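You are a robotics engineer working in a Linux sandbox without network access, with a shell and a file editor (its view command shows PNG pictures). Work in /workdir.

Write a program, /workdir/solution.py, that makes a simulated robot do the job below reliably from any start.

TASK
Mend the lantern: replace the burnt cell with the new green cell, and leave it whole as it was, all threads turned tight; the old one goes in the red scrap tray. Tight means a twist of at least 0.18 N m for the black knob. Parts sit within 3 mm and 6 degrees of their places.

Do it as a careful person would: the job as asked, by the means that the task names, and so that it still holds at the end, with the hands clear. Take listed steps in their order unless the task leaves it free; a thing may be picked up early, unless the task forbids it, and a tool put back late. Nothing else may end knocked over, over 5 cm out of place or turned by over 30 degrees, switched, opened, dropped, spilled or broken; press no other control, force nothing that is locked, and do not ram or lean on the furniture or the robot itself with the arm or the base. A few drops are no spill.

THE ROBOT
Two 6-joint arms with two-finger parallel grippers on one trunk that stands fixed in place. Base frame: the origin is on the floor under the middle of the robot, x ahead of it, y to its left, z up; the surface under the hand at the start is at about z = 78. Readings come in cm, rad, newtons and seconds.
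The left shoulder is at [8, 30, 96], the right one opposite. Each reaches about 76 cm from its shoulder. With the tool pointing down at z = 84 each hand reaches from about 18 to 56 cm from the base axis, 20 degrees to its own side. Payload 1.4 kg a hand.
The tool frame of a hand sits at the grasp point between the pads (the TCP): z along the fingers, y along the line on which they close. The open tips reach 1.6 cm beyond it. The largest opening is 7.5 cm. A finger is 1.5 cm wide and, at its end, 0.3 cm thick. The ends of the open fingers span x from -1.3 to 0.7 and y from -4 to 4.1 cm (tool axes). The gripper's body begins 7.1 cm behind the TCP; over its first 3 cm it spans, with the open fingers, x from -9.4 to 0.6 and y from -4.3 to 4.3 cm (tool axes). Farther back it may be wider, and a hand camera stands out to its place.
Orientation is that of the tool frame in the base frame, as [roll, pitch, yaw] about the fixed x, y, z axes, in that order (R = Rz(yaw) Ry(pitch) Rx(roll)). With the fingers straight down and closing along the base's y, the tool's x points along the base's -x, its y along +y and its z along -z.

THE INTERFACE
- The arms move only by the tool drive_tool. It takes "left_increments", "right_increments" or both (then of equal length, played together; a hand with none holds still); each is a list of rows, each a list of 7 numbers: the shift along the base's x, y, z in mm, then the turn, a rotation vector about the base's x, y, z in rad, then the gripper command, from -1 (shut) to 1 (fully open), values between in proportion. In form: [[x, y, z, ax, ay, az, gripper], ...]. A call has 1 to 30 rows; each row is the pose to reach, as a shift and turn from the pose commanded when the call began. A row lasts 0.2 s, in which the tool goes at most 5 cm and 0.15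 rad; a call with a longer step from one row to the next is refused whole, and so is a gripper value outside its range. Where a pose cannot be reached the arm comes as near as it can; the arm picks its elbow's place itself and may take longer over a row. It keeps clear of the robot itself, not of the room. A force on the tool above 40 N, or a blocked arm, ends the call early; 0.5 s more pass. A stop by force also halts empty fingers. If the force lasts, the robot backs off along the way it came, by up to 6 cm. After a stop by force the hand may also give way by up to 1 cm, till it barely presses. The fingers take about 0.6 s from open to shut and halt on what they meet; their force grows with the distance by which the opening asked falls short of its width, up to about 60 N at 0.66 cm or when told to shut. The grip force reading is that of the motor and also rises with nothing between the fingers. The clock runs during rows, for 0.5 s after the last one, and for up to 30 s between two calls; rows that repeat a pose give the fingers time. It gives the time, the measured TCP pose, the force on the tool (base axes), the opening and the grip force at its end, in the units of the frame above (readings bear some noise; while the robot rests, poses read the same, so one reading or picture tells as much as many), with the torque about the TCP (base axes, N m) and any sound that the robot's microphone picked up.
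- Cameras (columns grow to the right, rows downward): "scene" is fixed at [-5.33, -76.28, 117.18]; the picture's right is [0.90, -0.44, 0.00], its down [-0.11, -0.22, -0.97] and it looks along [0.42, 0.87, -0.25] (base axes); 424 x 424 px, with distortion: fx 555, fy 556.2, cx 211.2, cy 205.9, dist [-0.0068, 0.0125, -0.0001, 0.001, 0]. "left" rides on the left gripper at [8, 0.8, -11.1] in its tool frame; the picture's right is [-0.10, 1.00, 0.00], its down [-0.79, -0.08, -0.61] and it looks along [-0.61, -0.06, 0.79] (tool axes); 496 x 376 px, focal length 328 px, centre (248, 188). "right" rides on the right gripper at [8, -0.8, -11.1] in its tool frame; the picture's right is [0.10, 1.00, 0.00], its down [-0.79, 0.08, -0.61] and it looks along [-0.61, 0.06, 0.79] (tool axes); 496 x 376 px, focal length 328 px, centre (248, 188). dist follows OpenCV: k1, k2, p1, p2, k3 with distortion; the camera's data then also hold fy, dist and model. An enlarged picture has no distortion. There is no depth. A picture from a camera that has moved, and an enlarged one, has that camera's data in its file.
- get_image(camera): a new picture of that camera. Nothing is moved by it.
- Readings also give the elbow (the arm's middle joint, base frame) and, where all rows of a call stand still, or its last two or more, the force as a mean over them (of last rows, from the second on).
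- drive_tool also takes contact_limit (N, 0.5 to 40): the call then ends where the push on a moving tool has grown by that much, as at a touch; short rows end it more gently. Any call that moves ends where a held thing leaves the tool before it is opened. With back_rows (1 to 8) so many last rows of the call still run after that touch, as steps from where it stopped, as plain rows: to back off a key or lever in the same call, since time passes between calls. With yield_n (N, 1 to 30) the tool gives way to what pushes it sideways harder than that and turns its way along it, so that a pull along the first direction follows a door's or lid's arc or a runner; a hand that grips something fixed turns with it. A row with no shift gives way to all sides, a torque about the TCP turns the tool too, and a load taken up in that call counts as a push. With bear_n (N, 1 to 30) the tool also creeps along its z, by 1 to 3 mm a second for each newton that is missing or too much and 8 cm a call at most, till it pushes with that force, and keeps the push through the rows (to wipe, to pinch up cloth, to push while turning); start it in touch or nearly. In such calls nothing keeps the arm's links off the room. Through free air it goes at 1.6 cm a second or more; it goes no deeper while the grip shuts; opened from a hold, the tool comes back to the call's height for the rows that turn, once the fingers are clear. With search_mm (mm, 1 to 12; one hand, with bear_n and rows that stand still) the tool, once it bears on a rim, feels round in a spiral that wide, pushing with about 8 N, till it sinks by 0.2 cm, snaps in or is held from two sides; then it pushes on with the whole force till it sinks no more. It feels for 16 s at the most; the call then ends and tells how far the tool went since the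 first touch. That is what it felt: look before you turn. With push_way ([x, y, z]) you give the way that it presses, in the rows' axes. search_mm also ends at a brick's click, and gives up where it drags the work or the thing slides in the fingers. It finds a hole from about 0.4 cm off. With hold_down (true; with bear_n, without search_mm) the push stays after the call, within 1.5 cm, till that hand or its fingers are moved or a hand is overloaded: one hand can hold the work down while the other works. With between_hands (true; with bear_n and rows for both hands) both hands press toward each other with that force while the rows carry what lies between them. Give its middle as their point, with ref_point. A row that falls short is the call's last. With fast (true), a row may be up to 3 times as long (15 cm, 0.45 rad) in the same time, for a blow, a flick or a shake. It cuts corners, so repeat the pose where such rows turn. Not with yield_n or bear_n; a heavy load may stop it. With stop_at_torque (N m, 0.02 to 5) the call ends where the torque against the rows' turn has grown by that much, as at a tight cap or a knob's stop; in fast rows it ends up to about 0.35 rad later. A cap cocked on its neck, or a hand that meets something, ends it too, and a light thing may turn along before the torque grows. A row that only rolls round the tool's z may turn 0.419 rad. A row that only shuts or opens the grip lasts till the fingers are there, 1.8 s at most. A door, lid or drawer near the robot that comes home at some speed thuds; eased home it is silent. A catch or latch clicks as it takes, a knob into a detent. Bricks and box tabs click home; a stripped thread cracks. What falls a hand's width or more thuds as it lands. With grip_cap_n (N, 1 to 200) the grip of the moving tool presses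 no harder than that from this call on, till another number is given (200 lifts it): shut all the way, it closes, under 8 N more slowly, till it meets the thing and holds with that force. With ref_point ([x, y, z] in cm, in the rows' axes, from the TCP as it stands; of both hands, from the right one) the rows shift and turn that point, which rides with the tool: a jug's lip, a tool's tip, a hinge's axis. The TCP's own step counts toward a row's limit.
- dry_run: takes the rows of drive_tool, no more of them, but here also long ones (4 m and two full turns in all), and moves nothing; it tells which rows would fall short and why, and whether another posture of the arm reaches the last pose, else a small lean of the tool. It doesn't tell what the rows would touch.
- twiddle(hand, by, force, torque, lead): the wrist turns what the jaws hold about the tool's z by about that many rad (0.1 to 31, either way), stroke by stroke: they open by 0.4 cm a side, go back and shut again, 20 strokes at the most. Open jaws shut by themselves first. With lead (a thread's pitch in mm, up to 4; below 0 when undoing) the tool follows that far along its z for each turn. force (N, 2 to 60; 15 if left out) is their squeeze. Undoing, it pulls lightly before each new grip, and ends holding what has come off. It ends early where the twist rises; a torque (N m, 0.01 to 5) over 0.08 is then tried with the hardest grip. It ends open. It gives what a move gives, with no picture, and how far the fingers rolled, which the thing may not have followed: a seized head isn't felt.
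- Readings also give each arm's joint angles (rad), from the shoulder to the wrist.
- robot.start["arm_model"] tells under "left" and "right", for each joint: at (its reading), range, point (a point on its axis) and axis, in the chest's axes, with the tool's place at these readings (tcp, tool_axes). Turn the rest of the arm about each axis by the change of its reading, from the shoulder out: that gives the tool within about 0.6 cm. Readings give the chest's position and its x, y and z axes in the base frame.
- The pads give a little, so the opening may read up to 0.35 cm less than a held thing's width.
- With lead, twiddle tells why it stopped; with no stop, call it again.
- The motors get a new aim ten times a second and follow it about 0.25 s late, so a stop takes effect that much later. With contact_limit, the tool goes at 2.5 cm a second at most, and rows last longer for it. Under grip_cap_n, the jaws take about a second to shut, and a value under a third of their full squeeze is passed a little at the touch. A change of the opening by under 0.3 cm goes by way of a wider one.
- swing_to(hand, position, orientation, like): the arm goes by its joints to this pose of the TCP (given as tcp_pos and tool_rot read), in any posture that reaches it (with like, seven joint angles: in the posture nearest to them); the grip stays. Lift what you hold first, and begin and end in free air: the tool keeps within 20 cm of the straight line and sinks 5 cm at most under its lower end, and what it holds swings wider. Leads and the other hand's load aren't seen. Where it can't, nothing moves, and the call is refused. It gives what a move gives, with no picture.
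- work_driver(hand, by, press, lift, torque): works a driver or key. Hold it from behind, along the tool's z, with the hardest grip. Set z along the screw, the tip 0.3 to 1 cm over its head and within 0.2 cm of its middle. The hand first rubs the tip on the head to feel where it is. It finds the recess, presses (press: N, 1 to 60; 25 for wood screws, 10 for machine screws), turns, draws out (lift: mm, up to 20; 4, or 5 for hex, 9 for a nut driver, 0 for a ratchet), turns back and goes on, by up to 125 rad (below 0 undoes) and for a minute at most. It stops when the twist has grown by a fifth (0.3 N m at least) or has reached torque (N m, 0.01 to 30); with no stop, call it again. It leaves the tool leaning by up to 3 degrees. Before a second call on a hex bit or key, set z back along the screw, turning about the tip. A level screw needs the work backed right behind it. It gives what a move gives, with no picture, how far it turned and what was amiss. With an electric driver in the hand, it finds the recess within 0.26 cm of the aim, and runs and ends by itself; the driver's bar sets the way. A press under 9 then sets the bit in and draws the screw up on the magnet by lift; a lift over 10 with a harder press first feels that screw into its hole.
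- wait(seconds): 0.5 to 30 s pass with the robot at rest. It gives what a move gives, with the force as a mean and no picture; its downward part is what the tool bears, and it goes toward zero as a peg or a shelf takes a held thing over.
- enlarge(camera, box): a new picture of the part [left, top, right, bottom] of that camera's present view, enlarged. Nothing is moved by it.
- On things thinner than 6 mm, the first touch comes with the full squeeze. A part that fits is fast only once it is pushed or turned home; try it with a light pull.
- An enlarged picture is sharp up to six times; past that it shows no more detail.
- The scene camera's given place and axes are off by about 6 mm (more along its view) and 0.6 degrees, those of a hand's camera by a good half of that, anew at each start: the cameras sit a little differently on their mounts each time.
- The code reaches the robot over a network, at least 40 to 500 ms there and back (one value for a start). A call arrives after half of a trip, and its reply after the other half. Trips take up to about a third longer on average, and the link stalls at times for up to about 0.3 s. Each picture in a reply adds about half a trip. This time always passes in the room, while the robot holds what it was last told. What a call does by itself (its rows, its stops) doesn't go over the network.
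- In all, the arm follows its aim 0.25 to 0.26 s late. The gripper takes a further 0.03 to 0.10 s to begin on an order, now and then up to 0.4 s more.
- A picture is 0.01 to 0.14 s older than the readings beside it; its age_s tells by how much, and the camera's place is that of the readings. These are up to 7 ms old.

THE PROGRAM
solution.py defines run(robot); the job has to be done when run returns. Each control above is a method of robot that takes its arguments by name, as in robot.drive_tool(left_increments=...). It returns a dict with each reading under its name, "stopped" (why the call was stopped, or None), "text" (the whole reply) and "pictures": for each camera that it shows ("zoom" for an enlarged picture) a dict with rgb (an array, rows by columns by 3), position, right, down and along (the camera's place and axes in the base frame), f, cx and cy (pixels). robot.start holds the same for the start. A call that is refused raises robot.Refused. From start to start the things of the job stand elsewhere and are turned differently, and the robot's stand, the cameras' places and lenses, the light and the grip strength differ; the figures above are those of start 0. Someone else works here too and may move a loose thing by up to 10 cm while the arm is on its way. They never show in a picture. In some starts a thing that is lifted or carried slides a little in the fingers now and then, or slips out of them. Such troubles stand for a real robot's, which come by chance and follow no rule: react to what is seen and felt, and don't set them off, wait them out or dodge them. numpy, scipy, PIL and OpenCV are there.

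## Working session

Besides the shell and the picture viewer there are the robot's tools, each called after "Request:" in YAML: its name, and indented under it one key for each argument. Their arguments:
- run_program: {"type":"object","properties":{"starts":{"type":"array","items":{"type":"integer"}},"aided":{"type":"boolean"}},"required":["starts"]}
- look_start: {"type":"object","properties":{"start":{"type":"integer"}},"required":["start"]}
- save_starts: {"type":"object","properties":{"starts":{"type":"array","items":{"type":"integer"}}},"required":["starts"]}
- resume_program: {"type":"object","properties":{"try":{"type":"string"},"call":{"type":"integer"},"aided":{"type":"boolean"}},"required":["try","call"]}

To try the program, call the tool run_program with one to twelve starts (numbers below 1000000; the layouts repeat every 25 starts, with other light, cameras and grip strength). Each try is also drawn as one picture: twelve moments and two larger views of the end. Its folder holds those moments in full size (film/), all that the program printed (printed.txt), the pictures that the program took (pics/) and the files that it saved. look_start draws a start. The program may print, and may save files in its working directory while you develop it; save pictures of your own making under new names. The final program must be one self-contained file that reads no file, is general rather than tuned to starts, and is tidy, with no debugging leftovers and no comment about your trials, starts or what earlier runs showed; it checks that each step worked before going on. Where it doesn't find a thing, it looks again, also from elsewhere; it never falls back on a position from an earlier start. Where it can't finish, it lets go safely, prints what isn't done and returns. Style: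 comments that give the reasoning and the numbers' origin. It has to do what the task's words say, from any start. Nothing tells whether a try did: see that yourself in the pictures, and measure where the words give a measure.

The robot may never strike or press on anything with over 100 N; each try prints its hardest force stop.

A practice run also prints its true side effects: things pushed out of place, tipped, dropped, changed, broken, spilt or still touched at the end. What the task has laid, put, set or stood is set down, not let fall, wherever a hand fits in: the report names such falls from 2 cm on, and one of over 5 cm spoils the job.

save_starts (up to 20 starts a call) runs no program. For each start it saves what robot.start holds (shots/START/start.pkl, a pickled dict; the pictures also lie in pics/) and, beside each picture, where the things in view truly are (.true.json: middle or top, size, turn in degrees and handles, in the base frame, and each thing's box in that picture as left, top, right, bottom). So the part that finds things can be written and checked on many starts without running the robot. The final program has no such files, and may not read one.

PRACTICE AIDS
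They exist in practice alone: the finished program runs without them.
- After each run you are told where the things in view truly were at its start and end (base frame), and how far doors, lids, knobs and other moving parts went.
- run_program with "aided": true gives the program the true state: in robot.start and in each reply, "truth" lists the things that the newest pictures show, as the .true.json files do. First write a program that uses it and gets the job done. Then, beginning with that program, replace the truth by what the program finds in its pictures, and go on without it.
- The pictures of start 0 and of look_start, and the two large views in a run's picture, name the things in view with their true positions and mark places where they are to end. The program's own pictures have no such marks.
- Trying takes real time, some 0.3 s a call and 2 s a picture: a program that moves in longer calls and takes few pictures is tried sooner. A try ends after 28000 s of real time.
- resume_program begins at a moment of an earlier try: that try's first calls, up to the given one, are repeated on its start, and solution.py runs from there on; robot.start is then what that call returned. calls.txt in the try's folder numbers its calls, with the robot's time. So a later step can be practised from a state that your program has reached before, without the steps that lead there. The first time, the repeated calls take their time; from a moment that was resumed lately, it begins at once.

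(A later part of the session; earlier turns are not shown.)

Request:
run_program:
  starts: [0,3,5,1]
  aided: true

```text
start 0: the program crashed; ended at 222 s after 99 calls; force stops 0; side effects: none; picture: runs/012_start0/film.png
truly, at the start (base frame, cm): green cell middle [31.6, -0.4, 82.0], turned 160.0 degrees; light tower middle [43.5, 15.0, 86.9], turned -90.0 degrees; lantern globe middle [43.5, 15.0, 88.5], turned -90.0 degrees; lantern hat middle [43.5, 15.0, 91.4], turned -90.0 degrees; black knob middle [43.5, 15.0, 93.4], turned -90.0 degrees; red scrap tray top [42.5, -13.5, 79.2], turned -90.0 degrees; lantern body middle [43.5, 15.0, 86.2], turned -90.0 degrees; grey rework board middle [42.5, 15.0, 79.5], turned -90.0 degrees; battery lead middle [42.5, -45.6, 79.0], turned to -0.0 degrees (shut 0.0, open 110.0); battery lead middle [43.4, -45.8, 79.1], turned to 0.0 degrees (shut 0.0, open 110.0); red scrap tray middle [42.5, -13.5, 80.5], turned -90.0 degrees; battery lead middle [41.9, -46.1, 78.9], turned to 0.0 degrees (shut 0.0, open 110.0); battery lead middle [43.8, -46.6, 79.3], turned to 0.0 degrees (shut 0.0, open 110.0); driver board middle [41.2, -48.2, 78.6], turned to -0.0 degrees (shut 0.0, open 170.0); battery middle [43.7, -50.4, 79.3], turned 174.0 degrees; battery middle [50.1, -48.0, 79.3], turned 3.0 degrees
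truly, at the end (base frame, cm): green cell middle [31.6, -0.4, 82.0], turned 160.0 degrees; light tower middle [43.9, 17.1, 86.9], turned -54.0 degrees; lantern globe middle [44.0, 17.1, 88.5], turned -17.0 degrees; lantern hat middle [43.9, 17.1, 91.4], turned 88.0 degrees; black knob middle [43.9, 17.2, 93.5], turned -105.0 degrees; red scrap tray top [42.5, -13.5, 79.2], turned -90.0 degrees; battery lead middle [42.5, -45.6, 79.0], turned to -0.0 degrees (shut 0.0, open 110.0); battery lead middle [43.4, -45.8, 79.1], turned to 0.0 degrees (shut 0.0, open 110.0); battery lead middle [41.9, -46.1, 78.9], turned to 0.0 degrees (shut 0.0, open 110.0); red scrap tray middle [42.5, -13.5, 80.5], turned -90.0 degrees; battery lead middle [43.8, -46.6, 79.3], turned to 0.0 degrees (shut 0.0, open 110.0); driver board middle [41.2, -48.2, 78.6], turned to -0.0 degrees (shut 0.0, open 170.0); battery middle [43.7, -50.4, 79.3], turned 174.0 degrees; battery middle [50.1, -48.0, 79.3], turned 3.0 degrees; driver board middle [47.7, -50.2, 78.6], turned to 0.0 degrees (shut 0.0, open 170.0); battery middle [54.7, -48.0, 79.3], turned 6.0 degrees
truly, parts that move: battery lead turns from 0 (shut) to 110 (open) degrees: -0 at the start, -0 to -0 on the way, -0 at the end; battery lead turns from 0 (shut) to 110 (open) degrees: 0 at the start, 0 to 0 on the way, 0 at the end; battery lead turns from 0 (shut) to 110 (open) degrees: 0 at the start, 0 to 0 on the way, 0 at the end; battery lead turns from 0 (shut) to 110 (open) degrees: 0 at the start, 0 to 0 on the way, 0 at the end; driver board turns from 0 (shut) to 170 (open) degrees: -0 at the start, -0 to -0 on the way, -0 at the end; driver board turns from 0 (shut) to 170 (open) degrees: -0 at the start, -0 to -0 on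 the way, -0 at the end; driver board turns from 0 (shut) to 170 (open) degrees: 0 at the start, 0 to 0 on the way, 0 at the end
110653
unreachable [35.51 16.45 93.55] -330.4847513008973
unreachable [36.15 16.52 93.6 ] -349.5196221631376
unreachable [36.8  16.59 93.65] -368.526057779296
unreachable [37.44 16.67 93.7 ] -387.5337319267054
unreachable [38.09 16.74 93.75] -406.57359203171114
unreachable [38.73 16.81 93.8 ] -425.6779758993751
unreachable [39.37 16.89 93.85] -444.88088832911586
unreachable [40.02 16.96 93.9 ] -464.2186086830483
unreachable [40.41 17.   93.93] -475.88440630191724
unreachable [40.6  17.03 93.94] -481.7324409115673
unreachable [40.66 17.03 93.95] -483.67860182147405
unreachable [40.66 17.03 93.95] -484.86563245195737
unreachable [40.61 17.06 93.95] -506.0184147720502
unreachable [40.56 17.08 93.95] -528.6275676690221
unreachable [40.51 17.1  93.95] -551.6427461713104
unreachable [40.46 17.11 93.95] -575.0488019810703
unreachable [40.4  17.11 93.95] -599.3967744341579
unreachable [40.35 17.11 93.95] -629.5990695846176
unreachable [24.29 15.98 92.6 ] -13.760611176362804
unreachable [24.99 15.98 92.69] -17.5998900422174
unreachable [25.68 15.99 92.78] -21.21698587395667
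unreachable [26.38 15.99 92.87] -24.535353254739288
unreachable [27.07 15.99 92.95] -27.473093321746184
unreachable [27.77 15.99 93.04] -29.94397521490357
unreachable [28.46 16.   93.13] -31.85935720151151
unreachable [29.16 16.   93.22] -33.13117163778971
unreachable [29.85 16.   93.31] -33.67602283221746
unreachable [30.55 16.01 93.4 ] -33.42020458049008
unreachable [31.24 16.01 93.49] -32.30513263900083
unreachable [31.94 16.01 93.58] -30.29240195820226
unreachable [32.63 16.01 93.67] -27.367555907486807
unreachable [33.33 16.02 93.76] -23.541804434610828
unreachable [34.02 16.02 93.84] -18.851348608222953
unreachable [34.72 16.02 93.93] -13.3545192461025
unreachable [35.41 16.03 94.02] -7.127404725939163
Traceback (most recent call last):
  File "solution.py", line 558, in run
    j=Job(robot);t=time.time();j.begin();j.checkpoint('begun');j.undo();j.checkpoint('free');h=j.h
                                                               ~~~~~~^^
  File "solution.py", line 554, in undo
    if k['centre'][2]-b['centre'][2]-7.25>s.rise+.35 and b['centre'][2]<86.35: s.yaw=sp;note('FREE',turns);return
                      ~^^^^^^^^^^
TypeError: 'NoneType' object is not subscriptable

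start 3: the program crashed; ended at 215 s after 100 calls; force stops 0; side effects: ln body was pushed out of place; picture: runs/012_start3/film.png
truly, at the start (base frame, cm): green cell middle [41.2, 13.2, 82.0], turned -117.0 degrees; light tower middle [38.5, 20.0, 86.9], turned -90.0 degrees; lantern globe middle [38.5, 20.0, 88.5], turned -90.0 degrees; lantern hat middle [38.5, 20.0, 91.4], turned -90.0 degrees; black knob middle [38.5, 20.0, 93.4], turned -90.0 degrees; red scrap tray top [36.6, -4.4, 79.2], turned 15.0 degrees; lantern body middle [38.5, 20.0, 86.2], turned -90.0 degrees; battery lead middle [38.4, -40.8, 79.1], turned to 0.0 degrees (shut 0.0, open 110.0); battery lead middle [37.5, -40.6, 79.0], turned to -0.0 degrees (shut 0.0, open 110.0); grey rework board middle [37.5, 20.0, 79.5], turned -90.0 degrees; battery lead middle [38.8, -41.6, 79.3], turned to 0.0 degrees (shut 0.0, open 110.0); battery middle [45.1, -43.0, 79.3], turned 3.0 degrees; battery middle [38.7, -45.4, 79.3], turned 174.0 degrees; driver board middle [42.7, -45.2, 78.6], turned to 0.0 degrees (shut 0.0, open 170.0); battery middle [49.7, -43.0, 79.3], turned 6.0 degrees; driver board middle [52.6, -44.8, 78.6], turned to -0.0 degrees (shut 0.0, open 170.0)
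truly, at the end (base frame, cm): green cell middle [41.2, 13.2, 82.0], turned -117.0 degrees; light tower middle [46.4, 19.9, 86.9], turned 59.0 degrees; lantern globe middle [46.3, 19.8, 88.5], turned 40.0 degrees; lantern hat middle [46.4, 19.8, 91.4], turned 30.0 degrees; black knob middle [46.4, 19.9, 93.5], turned -6.0 degrees; red scrap tray top [36.6, -4.4, 79.2], turned 15.0 degrees; battery lead middle [38.4, -40.8, 79.1], turned to 0.0 degrees (shut 0.0, open 110.0); battery lead middle [37.5, -40.6, 79.0], turned to -0.0 degrees (shut 0.0, open 110.0); battery lead middle [38.8, -41.6, 79.3], turned to 0.0 degrees (shut 0.0, open 110.0); battery middle [45.1, -43.0, 79.3], turned 3.0 degrees; battery middle [38.7, -45.4, 79.3], turned 174.0 degrees; driver board middle [42.7, -45.2, 78.6], turned to 0.0 degrees (shut 0.0, open 170.0); battery middle [49.7, -43.0, 79.3], turned 6.0 degrees; driver board middle [52.6, -44.8, 78.6], turned to -0.0 degrees (shut 0.0, open 170.0); battery tray middle [41.5, -50.0, 79.1], turned -90.0 degrees; battery lead middle [52.5, -47.0, 78.9], turned to 0.0 degrees (shut 0.0, open 110.0)
truly, parts that move: battery lead turns from 0 (shut) to 110 (open) degrees: 0 at the start, 0 to 0 on the way, 0 at the end; battery lead turns from 0 (shut) to 110 (open) degrees: -0 at the start, -0 to -0 on the way, -0 at the end; battery lead turns from 0 (shut) to 110 (open) degrees: 0 at the start, 0 to 0 on the way, 0 at the end; driver board turns from 0 (shut) to 170 (open) degrees: 0 at the start, 0 to 0 on the way, 0 at the end; driver board turns from 0 (shut) to 170 (open) degrees: -0 at the start, -0 to -0 on the way, -0 at the end; battery lead turns from 0 (shut) to 110 (open) degrees: 0 at the start, 0 to 0 on the way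, 0 at the end; driver board turns from 0 (shut) to 170 (open) degrees: 0 at the start, 0 to 0 on the way, 0 at the end
655916494
unreachable [37.4  20.8  93.34] -435.7398190225394
unreachable [37.63 20.47 93.53] -458.4718062285794
unreachable [37.78 20.27 93.64] -472.2458693750377
unreachable [37.85 20.17 93.7 ] -479.1719607581886
unreachable [37.87 20.14 93.72] -481.4849099090146
unreachable [31.96 25.5  90.78] -20.824544049993293
unreachable [32.25 25.23 90.92] -46.96504796354441
unreachable [32.55 24.97 91.07] -72.53540911963022
unreachable [32.84 24.7  91.22] -97.56624123339192
unreachable [33.14 24.43 91.36] -122.09136119529711
unreachable [33.44 24.16 91.51] -146.1475817180712
unreachable [33.73 23.89 91.66] -169.77445904236006
unreachable [34.03 23.63 91.81] -193.01400553747203
unreachable [34.32 23.36 91.95] -215.910380274127
unreachable [34.62 23.09 92.1 ] -238.50956991744002
unreachable [34.91 22.82 92.25] -260.8590683873964
unreachable [35.21 22.55 92.39] -283.0075589472486
unreachable [35.51 22.29 92.54] -305.0045980205453
unreachable [35.8  22.02 92.69] -326.900296822631
unreachable [36.1  21.75 92.84] -348.7449960194259
unreachable [36.39 21.48 92.98] -370.58893194217467
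unreachable [36.69 21.21 93.13] -392.4819039367242
unreachable [36.98 20.95 93.28] -414.4729783840879
unreachable [37.28 20.68 93.43] -436.610320755272
unreachable [37.58 20.41 93.57] -458.94136853557933
unreachable [37.75 20.25 93.66] -472.4436126199999
unreachable [37.84 20.17 93.71] -479.2241145575895
unreachable [37.87 20.14 93.72] -481.4860381657563
unreachable [37.87 20.14 93.72] -483.45958990803433
unreachable [37.82 20.17 93.72] -503.8575364600333
unreachable [37.77 20.18 93.72] -526.4952992919161
unreachable [37.72 20.2  93.72] -549.5992619906467
unreachable [37.66 20.2  93.72] -573.1397064801403
unreachable [37.61 20.2  93.72] -597.6482101490551
unreachable [37.55 20.2  93.72] -627.9160996509073
Traceback (most recent call last):
  File "solution.py", line 558, in run
    j=Job(robot);t=time.time();j.begin();j.checkpoint('begun');j.undo();j.checkpoint('free');h=j.h
                                                               ~~~~~~^^
  File "solution.py", line 554, in undo
    if k['centre'][2]-b['centre'][2]-7.25>s.rise+.35 and b['centre'][2]<86.35: s.yaw=sp;note('FREE',turns);return
                      ~^^^^^^^^^^
TypeError: 'NoneType' object is not subscriptable

start 5: the program crashed; ended at 283 s after 128 calls; force stops 1, the hardest at 47 N; side effects: none; picture: runs/012_start5/film.png
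truly, at the start (base frame, cm): green cell middle [51.9, -13.7, 82.0], turned -141.0 degrees; light tower middle [48.5, 5.0, 86.9], turned -90.0 degrees; lantern globe middle [48.5, 5.0, 88.5], turned -90.0 degrees; lantern hat middle [48.5, 5.0, 91.4], turned -90.0 degrees; black knob middle [48.5, 5.0, 93.4], turned -90.0 degrees; red scrap tray top [47.5, -23.5, 79.2], turned -90.0 degrees; red scrap tray middle [47.5, -23.5, 80.5], turned -90.0 degrees; lantern body middle [48.5, 5.0, 86.2], turned -90.0 degrees; grey rework board middle [47.5, 5.0, 79.5], turned -90.0 degrees; battery middle [38.8, -58.0, 79.3], turned -4.0 degrees; driver board middle [40.9, -60.0, 78.6], turned to -0.0 degrees (shut 0.0, open 170.0); battery middle [48.7, -60.4, 79.3], turned 174.0 degrees; green press button middle [74.6, -29.1, 85.7], slid to -0.0 (shut 0.0, open 0.5); thin nylon block middle [75.5, -37.8, 84.0], turned -78.0 degrees; battery tray middle [51.5, -65.0, 79.1], turned -90.0 degrees; driver board middle [62.6, -59.8, 78.6], turned to -0.0 degrees (shut 0.0, open 170.0)
truly, at the end (base frame, cm): light tower middle [47.4, 7.1, 86.9], turned 26.0 degrees; lantern globe middle [47.4, 7.2, 88.5], turned -20.0 degrees; lantern hat middle [47.4, 7.1, 91.4], turned 167.0 degrees; black knob middle [47.3, 7.1, 93.8], turned -72.0 degrees; red scrap tray top [47.5, -23.5, 79.2], turned -90.0 degrees; red scrap tray middle [47.5, -23.5, 80.5], turned -90.0 degrees; lantern body middle [47.3, 7.1, 86.2], turned 29.0 degrees; grey rework board middle [47.5, 5.0, 79.5], turned -90.0 degrees; lantern leaflet middle [72.5, 5.0, 91.3], turned -90.0 degrees; battery middle [38.8, -58.0, 79.3], turned -4.0 degrees; driver board middle [40.9, -60.0, 78.6], turned to -0.0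 degrees (shut 0.0, open 170.0); battery middle [48.7, -60.4, 79.3], turned 174.0 degrees; battery tray middle [51.5, -65.0, 79.1], turned -90.0 degrees; driver board middle [62.6, -59.8, 78.6], turned to -0.0 degrees (shut 0.0, open 170.0); battery middle [46.3, -69.2, 79.3], turned 9.0 degrees; driver board middle [38.2, -69.8, 78.6], turned to -0.0 degrees (shut 0.0, open 170.0)
truly, parts that move: driver board turns from 0 (shut) to 170 (open) degrees: -0 at the start, -0 to -0 on the way, -0 at the end; green press button slides from 0 (shut) to 5 (open) mm: -0 at the start, -0 to -0 on the way, -0 at the end; driver board turns from 0 (shut) to 170 (open) degrees: -0 at the start, -0 to -0 on the way, -0 at the end; driver board turns from 0 (shut) to 170 (open) degrees: -0 at the start, -0 to -0 on the way, -0 at the end; driver board turns from 0 (shut) to 170 (open) degrees: 0 at the start, 0 to 0 on the way, 0 at the end; driver board turns from 0 (shut) to 170 (open) degrees: -0 at the start, -0 to -0 on the way, -0 at the end
unreachable [46.52  3.05 94.27] -10.031643018691208
unreachable [46.9   2.85 94.04] -41.763527117370266
unreachable [46.9   2.85 94.04] -41.76345888666858
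unreachable [47.45  3.77 94.04] -13.391487350747862
unreachable [47.48  3.76 94.04] -52.58455957802785
unreachable [47.61  3.61 93.93] -2.340633537211376
unreachable [47.52  3.72 94.01] -28.944732649150968
unreachable [47.48  3.76 94.04] -52.58452766706736
unreachable [47.65  3.67 93.93] -2.270295500516447
unreachable [47.53  3.74 94.01] -28.94144650659241
unreachable [47.48  3.76 94.04] -52.58452759661924
unreachable [47.48  3.76 94.04] -52.59231608548851
unreachable [47.43  3.78 94.04] -0.6061948596269723
unreachable [46.89  2.87 94.04] -22.80460470686345
unreachable [46.9   2.85 94.04] -41.77047020872237
unreachable [46.9   2.85 94.04] -41.76350995269452
unreachable [48.34  2.01 94.03] -31.11930114636868
unreachable [46.9   2.85 94.74] -39.76985945694247
unreachable [48.56  1.92 93.96] -2.871667212405987
unreachable [46.9   2.85 94.04] -41.763479281203374
unreachable [46.9   2.85 94.04] -41.76342201602056
unreachable [47.45  3.77 94.04] -13.391487350746878
unreachable [47.48  3.76 94.04] -52.58455957796377
unreachable [47.63  3.67 93.95] -1.6530252294783105
unreachable [47.52  3.74 94.02] -28.569753152074362
unreachable [47.48  3.76 94.04] -52.584528614853184
unreachable [47.53  3.73 94.01] -24.720518804243532
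unreachable [47.48  3.76 94.04] -52.58453762509043
unreachable [47.48  3.76 94.04] -52.59231627907536
unreachable [47.43  3.78 94.04] -0.6061948596281609
unreachable [46.89  2.87 94.04] -22.804604706864843
unreachable [46.9   2.85 94.04] -41.770470208711124
unreachable [46.9   2.85 94.04] -41.76351495524552
unreachable [48.61  1.8  94.34] -31.395628851452734
unreachable [46.9   2.85 94.74] -85.08078048023928
Traceback (most recent call last):
  File "solution.py", line 558, in run
    j=Job(robot);t=time.time();j.begin();j.checkpoint('begun');j.undo();j.checkpoint('free');h=j.h
                                                               ~~~~~~^^
  File "solution.py", line 554, in undo
    if k['centre'][2]-b['centre'][2]-7.25>s.rise+.35 and b['centre'][2]<86.35: s.yaw=sp;note('FREE',turns);return
                      ~^^^^^^^^^^
TypeError: 'NoneType' object is not subscriptable

start 1: the program crashed; ended at 168 s after 68 calls; force stops 0; side effects: none; picture: runs/012_start1/film.png
truly, at the start (base frame, cm): green cell middle [36.0, 28.6, 82.0], turned 102.0 degrees; light tower middle [43.5, 25.0, 86.9], turned -90.0 degrees; lantern globe middle [43.5, 25.0, 88.5], turned -90.0 degrees; lantern hat middle [43.5, 25.0, 91.4], turned -90.0 degrees; black knob middle [43.5, 25.0, 93.4], turned -90.0 degrees; red scrap tray top [42.5, -3.5, 79.2], turned -90.0 degrees; battery lead middle [42.5, -35.6, 79.0], turned to -0.0 degrees (shut 0.0, open 110.0); battery lead middle [41.9, -36.1, 78.9], turned to 0.0 degrees (shut 0.0, open 110.0); battery lead middle [43.4, -35.8, 79.1], turned to 0.0 degrees (shut 0.0, open 110.0); driver board middle [41.2, -38.2, 78.6], turned to -0.0 degrees (shut 0.0, open 170.0); battery middle [33.8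, -38.0, 79.3], turned -4.0 degrees; battery middle [43.7, -40.4, 79.3], turned 174.0 degrees; driver board middle [35.9, -40.0, 78.6], turned to -0.0 degrees (shut 0.0, open 170.0); battery lead middle [35.6, -42.1, 78.9], turned to 0.0 degrees (shut 0.0, open 110.0); lantern body middle [43.5, 25.0, 86.2], turned -90.0 degrees; battery middle [50.1, -38.0, 79.3], turned 3.0 degrees
truly, at the end (base frame, cm): green cell middle [36.0, 28.6, 82.0], turned 102.0 degrees; light tower middle [44.2, 28.2, 86.9], turned -47.0 degrees; lantern globe middle [44.2, 28.1, 88.5], turned -15.0 degrees; lantern hat middle [44.3, 28.2, 91.4], turned 52.0 degrees; black knob middle [44.2, 28.2, 93.5], turned -109.0 degrees; red scrap tray top [42.5, -3.5, 79.2], turned -90.0 degrees; battery lead middle [42.5, -35.6, 79.0], turned to -0.0 degrees (shut 0.0, open 110.0); battery lead middle [41.9, -36.1, 78.9], turned to 0.0 degrees (shut 0.0, open 110.0); battery lead middle [43.4, -35.8, 79.1], turned to 0.0 degrees (shut 0.0, open 110.0); driver board middle [41.2, -38.2, 78.6], turned to -0.0 degrees (shut 0.0, open 170.0); battery middle [33.8, -38.0, 79.3], turned -4.0 degrees; battery middle [43.7, -40.4, 79.3], turned 174.0 degrees; driver board middle [35.9, -40.0, 78.6], turned to -0.0 degrees (shut 0.0, open 170.0); battery lead middle [35.6, -42.1, 78.9], turned to 0.0 degrees (shut 0.0, open 110.0); battery middle [50.1, -38.0, 79.3], turned 3.0 degrees; driver board middle [47.7, -40.2, 78.6], turned to 0.0 degrees (shut 0.0, open 170.0)
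truly, parts that move: battery lead turns from 0 (shut) to 110 (open) degrees: -0 at the start, -0 to -0 on the way, -0 at the end; battery lead turns from 0 (shut) to 110 (open) degrees: 0 at the start, 0 to 0 on the way, 0 at the end; battery lead turns from 0 (shut) to 110 (open) degrees: 0 at the start, 0 to 0 on the way, 0 at the end; driver board turns from 0 (shut) to 170 (open) degrees: -0 at the start, -0 to -0 on the way, -0 at the end; driver board turns from 0 (shut) to 170 (open) degrees: -0 at the start, -0 to -0 on the way, -0 at the end; battery lead turns from 0 (shut) to 110 (open) degrees: 0 at the start, 0 to 0 on the way, 0 at the end; driver board turns from 0 (shut) to 170 (open) degrees: 0 at the start, 0 to 0 on the way, 0 at the end
 -464.27638820938694
unreachable [43.71 25.51 93.63] -477.04290003346136
unreachable [43.87 25.56 93.65] -483.43980769703126
unreachable [43.93 25.58 93.66] -485.5719900976065
unreachable [43.93 25.58 93.66] -486.1671573540113
unreachable [43.87 25.59 93.66] -507.8273081969227
unreachable [43.82 25.6  93.66] -530.4025313111634
unreachable [43.76 25.6  93.66] -553.3396461831926
unreachable [43.71 25.6  93.66] -576.6622066516178
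unreachable [43.65 25.59 93.66] -600.984789899633
unreachable [43.6  25.58 93.66] -631.6561575239745
unreachable [44.64 27.82 93.86] -486.0107651072111
solution.py:181: RuntimeWarning: Mean of empty slice.
  bodies=list(bodies);X=np.vstack([outline(view,bodies,k)[0] for k in ks]);cen=X.mean(0)
  ret = um.true_divide(
solution.py:152: RuntimeWarning: invalid value encountered in cast
  iu=np.clip(uv,0,[view.w-1,view.h-1]).round().astype(int);keep&=view.hidden[iu[:,1],iu[:,0]]==0
Traceback (most recent call last):
  File "solution.py", line 558, in run
    j=Job(robot);t=time.time();j.begin();j.checkpoint('begun');j.undo();j.checkpoint('free');h=j.h
                                                               ~~~~~~^^
  File "solution.py", line 543, in undo
    h.forget_spot(.3);s.see(BODY+SLEEVE+GLOBE+HAT+KNOB(s.rise,None),20)
                      ~~~~~^^^^^^^^^^^^^^^^^^^^^^^^^^^^^^^^^^^^^^^^^^^^
  File "solution.py", line 507, in see
    b,res=fit(v,[(shape,p)],[0],window=w,sig=sig,reaches=(14,12,10,8,6,4,3,2.5,2.5) if window else (10,8,6,4,3,2.5));p=b[0][1]
          ~~~^^^^^^^^^^^^^^^^^^^^^^^^^^^^^^^^^^^^^^^^^^^^^^^^^^^^^^^^^^^^^^^^^^^^^^^^^^^^^^^^^^^^^^^^^^^^^^^^^^^^^^^
  File "solution.py", line 189, in fit
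    S=[outline(view,bodies,k) for k in ks];X,N,uv,n,M,I=[np.concatenate(z) for z in zip(*S)]
       ~~~~~~~^^^^^^^^^^^^^^^
  File "solution.py", line 152, in outline
    iu=np.clip(uv,0,[view.w-1,view.h-1]).round().astype(int);keep&=view.hidden[iu[:,1],iu[:,0]]==0
                                                                   ~~~~~~~~~~~^^^^^^^^^^^^^^^^^
IndexError: index -9223372036854775808 is out of bounds for axis 0 with size 376
```

```bash
cd /workdir; head -52 runs/012_start3/notes.txt | sed "s/\[''\]//; s/black knob/K/; s/lantern body/B/" | cut -c1-250
```

```text
mount True [-0.25 -0.19  0.26  0.   -0.    0.01]
   mv t 2.7 at [35.22 30.22 98.81] err [-0.22  0.09 -0.08] [-0.1  0.2  0.6] e [ -4. -14.  11.  12. -14.   8.] F [4.04, -0.01, 1.93] [0.05, -0.06, -0.04] gap 7.5  
   mv t 5.6 at [ 28.86  23.85 103.9 ] err [-0.14 -0.15 -0.1 ] [-0.1  0.3 -0. ] e [  2. -15. -23.  13. -12. -20.] F [0.15, 0.45, -3.03] [0.02, -0.05, 0.07] gap 7.5  
   mv t 7.9 at [23.87 25.93 97.3 ] err [-0.01  0.01  0.22] [-0.1 -0.3 -0.1] e [ -3. -10.  20. -19. -10.  14.] F [1.1, -1.7, 2.8] [0.07, 0.04, -0.03] gap 7.5  
see 0.75 523 0.4 pre [38.14 20.51 93.34] [-0.36 -0.48] post [38.   20.39 93.4 ] [-0. -0.] K [38.5, 20.0, 93.4] -90.0 0 | B [38.5, 20.0, 86.2] -90.0 0
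   mv t 11.4 at [32.8  32.35 93.66] err [-0.04  0.01 -0.17] [ 0.1  0.7 -0.3] e [ -6.   5. -15.   8. -16. -12.] F [-3.0, -2.4, -1.9] [0.09, -0.02, 0.05] gap 7.5  
see 0.84 528 0.4 pre [38.07 20.54 92.81] [1.72 0.03] post [37.09 20.09 93.4 ] [0.25 0.14] K [38.5, 20.0, 93.4] -90.0 0 | B [38.5, 20.0, 86.2] -90.0 0
   mv t 15.2 at [28.24 24.07 98.11] err [-0.07  0.05 -0.13] [0.1 0.4 0.2] e [  6.  11. -20.  12.  14.  11.] F [-3.3, 2.3, -2.1] [-0.06, -0.06, -0.04] gap 7.5  
see 0.83 465 0.38 pre [37.49 19.85 93.74] [0.02 0.14] post [37.49 19.63 93.46] [ 0.23 -0.13] K [38.5, 20.0, 93.4] -90.0 0 | B [38.5, 20.0, 86.2] -90.0 0
   mv t 18.6 at [25.32 14.99 93.64] err [-0.11  0.23 -0.3 ] [ 0.5  0.7 -0.1] e [11.  9. 11. 16. 17. 19.] F [0.9, 1.0, 1.3] [-0.07, 0.02, -0.03] gap 7.5  
see 0.92 529 0.34 pre [37.45 19.7  93.23] [0.04 0.16] post [37.47 19.75 93.31] [-0.04  0.07] K [38.5, 20.0, 93.4] -90.0 0 | B [38.5, 20.0, 86.2] -90.0 0
   mv t 22.1 at [26.79 24.17 91.98] err [ 0.09 -0.06  0.11] [-0.1 -0.5 -0.1] e [ -7.  -7.  13. -12. -16. -14.] F [2.4, -2.1, 1.6] [0.02, 0.06, 0.09] gap 7.5  
see 0.71 502 0.43 pre [37.48 19.66 93.22] [ 0.17 -0.03] post [37.52 19.65 93.29] [ 0.1  -0.02] K [38.5, 20.0, 93.4] -90.0 0 | B [38.5, 20.0, 86.2] -90.0 0
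errors [ 0.   -1.24  1.42  0.5  -1.79 -1.18  0.03  0.62] 0.7126859564592593 [0.89 0.64] [-0.34 -0.13  0.26]
span (100, 15)
CHECKPOINT begun 22.1
   mv t 25.4 at [36.99 19.85 97.56] err [-0.02  0.03  0.05] [ 0.3 -0.1  0. ] e [  7.  14. -19.  11.  10.  14.] F [-4.08, 2.21, -2.53] [-0.04, -0.04, -0.03] gap 7.5  
see 0.81 286 0.37 pre [37.61 19.56 93.62] [ 0.19 -0.1 ] post [37.6  19.58 93.51] [ 0.27 -0.11] K [38.5, 20.0, 93.4] -90.0 0 | B [38.5, 20.0, 86.2] -90.0 0
   mv t 28.0 at [37.21 19.49 93.73] err [ 0.11 -0.26  0.  ] [-0.2 -0.1 -0.2] e [  2.   8.  19. -13. -14.  11.] F [0.29, 0.7, 2.09] [0.1, 0.04, -0.03] gap 7.5  
see 0.78 321 0.36 pre [37.53 19.64 93.54] [ 0.28 -0.07] post [37.57 19.63 93.5 ] [ 0.23 -0.05] K [38.5, 20.0, 93.4] -90.0 0 | B [38.5, 20.0, 86.2] -90.0 0
   mv t 32.8 at [37.9  20.32 93.87] err [0.08 0.21 0.15] [ 0.3 -0.2  0.3] e [ -3.  12. -15.   7.  10. -15.] F [-4.84, 0.88, -1.92] [-0.03, -0.02, 0.04] gap 7.5  
see 0.92 272 0.35 pre [37.58 19.66 93.45] [0.95 0.07] post [37.62 19.67 93.45] [0.44 0.01] K [38.5, 20.0, 93.4] -90.0 0 | B [38.5, 20.0, 86.2] -90.0 0
   mv t 34.6 at [37.95 20.14 93.57] err [ 0.07  0.   -0.05] [ 0.2 -0.1  0.4] e [  3.   9.  17.  -9. -17.   5.] F [-0.3, 0.57, 1.36] [0.04, 0.04, -0.01] gap 7.5  
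   mv t 37.5 at [37.79 20.09 93.53] err [-0.08 -0.05 -0.09] [-0.1  0.   0.2] e [ -6.  92.  72.  16.  12. -19.] F [0.26, -0.32, 22.28] [-0.16, 0.0, 0.13] gap 2.67  
   mv t 46.5 at [37.69 18.92 93.74] err [ 0.15 -0.21  0.12] [-0.5 -0.  -0.5] e [  3.  87.  56.  11. -20.  16.] F [-2.5, 0.5, 18.8] [0.07, -0.07, -0.11] gap 2.67  
   mv t 47.6 at [37.54 19.08 93.53] err [-0.   -0.06 -0.09] [-0.   0.3 -0.3] e [  3. -14.  22. -13.  15.  15.] F [5.2, -1.8, 4.0] [0.02, 0.22, -0.02] gap 2.67  
   mv t 53.7 at [27.44 17.58 95.01] err [-10.43  -2.57   1.39] [ -13.6  -27.5 -135.3] e [   51.   405.  -445.    33.   -59. -3825.] F [-5.1, 0.28, -1.97] [-0.06, -0.05, 0.08] gap 5.47  
see 0.0 311 nan pre [37.2  19.54 93.14] [2.02 0.74] post [37.2  19.54 93.14] [2.02 0.74] K [38.5, 20.0, 93.5] 109.0 0 | B [38.5, 20.0, 86.2] -90.0 0
   mv t 59.1 at [27.9  17.41 94.85] err [-9.97 -2.73  1.13] [ -15.7  -31.5 -131.8] e [  1.  -1. -24.  33. -18.  41.] F [4.53, -1.01, 1.05] [0.07, 0.04, -0.04] gap 5.47  
   mv t 65.3 at [27.82 17.42 95.27] err [-10.05  -2.72   1.55] [ -15.2  -31.8 -132. ] e [  6.  37. -52.  42. -23.  41.] F [-3.11, 1.12, -2.07] [0.08, -0.03, 0.03] gap 5.47  
   mv t 77.7 at [44.89 20.12 93.47] err [ 7.35  0.98 -0.25] [-27.4 -11.3  25.5] e [ 248.   61. -144.  414.  380. -233.] F [1.5, -1.6, 9.3] [-0.27, 0.66, -0.1] gap 2.74  ['left hand out of reach, approached as far as the arm can: row 12 (row 12: joint
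   mv t 78.6 at [44.77 20.25 93.26] err [ 7.22  1.11 -0.46] [-26.4 -11.3  25.8] e [ 244.   37. -165.  413.  405. -271.] F [1.4, -2.0, 5.9] [-0.39, 0.66, 0.03] gap 2.74  
   mv t 82.9 at [46.13 23.19 92.9 ] err [ 8.26  3.05 -0.82] [ 11.9  23.2 102.4] e [  210.  -570.   794.  -251.     2. -1649.] F [-5.5, 0.4, -1.2] [0.02, -0.13, 0.05] gap 5.54  ['left hand out of reach, approached as far as the arm can: row 12 (row 12
see 0.17 127 0.49 pre [36.95 19.42 93.72] [2.81 0.69] post [36.95 19.42 93.72] [2.81 0.69] K [45.9, 19.5, 93.6] -6.0 2 | B [46.1, 19.7, 86.3] 59.0 2
   mv t 85.4 at [46.   23.44 92.81] err [ 8.13  3.3  -0.91] [ 13.   23.8 103.4] e [  232.  -609.   847.  -295.   -44. -1668.] F [-9.02, 1.06, -1.94] [-0.09, -0.14, -0.04] gap 5.54  
   mv t 87.7 at [46.19 23.58 92.66] err [ 8.32  3.44 -1.06] [ 13.4  24.8 107.8] e [  241.  -620.   858.  -297.   -45. -1737.] F [-5.42, 0.59, -0.41] [-0.05, -0.12, -0.04] gap 5.54  
   mv t 97.2 at [44.31 23.69 90.4 ] err [ 6.76  4.56 -3.32] [-19.5 -11.4  29.1] e [ 297.   34. -199.  440.  256. -239.] F [5.4, -0.2, 0.3] [-0.04, 0.03, -0.05] gap 0.0  ['left hand out of reach, approached as far as the arm can: row 1 (row 1: joint 6
   mv t 98.2 at [44.38 24.01 91.62] err [ 6.84  4.88 -2.1 ] [-19.4 -13.4  28.3] e [ 302.   27. -217.  440.  289. -257.] F [0.8, -0.8, -0.1] [-0.08, 0.05, 0.0] gap 0.0  
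   mv t 102.8 at [45.24 25.23 92.64] err [ 7.37  5.09 -1.08] [14.  22.  96.4] e [  231.  -560.   759.  -274.   -21. -1520.] F [-7.5, 0.2, -1.9] [-0.04, -0.04, 0.06] gap 5.5  ['left hand out of reach, approached as far as the arm can: row 13 (row 13: 
see 0.14 159 0.48 pre [37.05 20.01 93.11] [ 2.11 -1.87] post [37.05 20.01 93.11] [ 2.11 -1.87] K [46.4, 19.9, 93.5] -6.0 0 | B [46.4, 19.9, 86.2] 59.0 0
   mv t 105.2 at [45.28 25.2  92.55] err [ 7.41  5.06 -1.17] [14.4 22.2 97.1] e [  248.  -586.   801.  -300.   -68. -1541.] F [-8.41, 0.34, -2.35] [-0.03, -0.09, 0.0] gap 5.5  
   mv t 107.1 at [45.35 25.22 92.44] err [ 7.47  5.08 -1.28] [ 14.8  23.  100.7] e [  257.  -593.   807.  -297.   -67. -1598.] F [-6.16, -0.29, -1.53] [-0.05, -0.06, -0.04] gap 5.5  
   mv t 116.8 at [43.79 25.51 90.4 ] err [ 6.25  6.38 -3.32] [-18.7 -11.6  31.4] e [ 341.   52. -219.  431.  247. -236.] F [4.6, 0.0, 0.2] [-0.07, 0.03, -0.07] gap 0.0  ['left hand out of reach, approached as far as the arm can: row 1 (row 1: joint 6
   mv t 117.8 at [43.89 25.82 91.02] err [ 6.35  6.68 -2.7 ] [-18.2 -13.1  30.5] e [ 344.   49. -241.  439.  281. -258.] F [0.7, -1.1, -1.2] [-0.04, 0.09, -0.02] gap 0.0  
   mv t 122.8 at [44.86 27.12 92.44] err [ 6.99  6.98 -1.28] [15.4 16.1 75.8] e [  217.  -532.   708.  -280.   -78. -1170.] F [-1.9, 0.3, -1.1] [-0.04, -0.03, 0.05] gap 5.54  ['left hand out of reach, approached as far as the arm can: row 15 (row 15:
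see 0.07 390 0.53 pre [37.61 20.15 92.71] [-0.17 -3.05] post [37.61 20.15 92.71] [-0.17 -3.05] K [46.4, 19.9, 93.5] -6.0 0 | B [46.4, 19.9, 86.2] 59.0 0
   mv t 124.2 at [44.88 27.23 92.44] err [ 7.    7.09 -1.28] [15.5 15.9 74.7] e [  231.  -545.   737.  -299.  -130. -1153.] F [-6.5, 0.4, -1.8] [-0.07, -0.01, -0.04] gap 5.54  ['left hand out of reach, approached as far as the arm can: row 1 (row 1: 
   mv t 125.2 at [44.81 27.17 92.01] err [ 6.94  7.03 -1.71] [16.2 16.8 75.7] e [  235.  -562.   745.  -304.  -130. -1181.] F [-9.3, 0.1, -2.2] [-0.05, -0.06, -0.06] gap 5.54  ['left hand out of reach, approached as far as the arm can: row 1 (row 1: 
   mv t 136.2 at [43.56 27.16 90.33] err [ 6.02  8.03 -3.39] [-17.4 -12.2  33.5] e [ 376.   59. -229.  428.  228. -235.] F [4.7, 0.7, -0.3] [-0.07, 0.06, -0.05] gap 0.0  ['left hand out of reach, approached as far as the arm can: row 1 (row 1: joint 
   mv t 137.2 at [43.67 27.54 90.93] err [ 6.12  8.41 -2.79] [-16.7 -13.7  32.1] e [ 381.   56. -250.  438.  263. -258.] F [1.9, 0.1, -1.3] [-0.06, 0.04, 0.05] gap 0.0  
   mv t 143.5 at [34.88 24.22 94.  ] err [-2.99  4.08  0.28] [ -12.6  -18.4 -123.1] e [  279.   107.  -170.   -53.  -141. -3850.] F [6.96, -0.68, 1.18] [-0.02, 0.05, 0.07] gap 5.55  
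see 0.0 147 nan pre [37.51 19.69 93.48] [ 0.99 -0.15] post [37.51 19.69 93.48] [ 0.99 -0.15] K [46.4, 19.9, 93.5] -6.0 0 | B [46.4, 19.9, 86.2] 59.0 0
```

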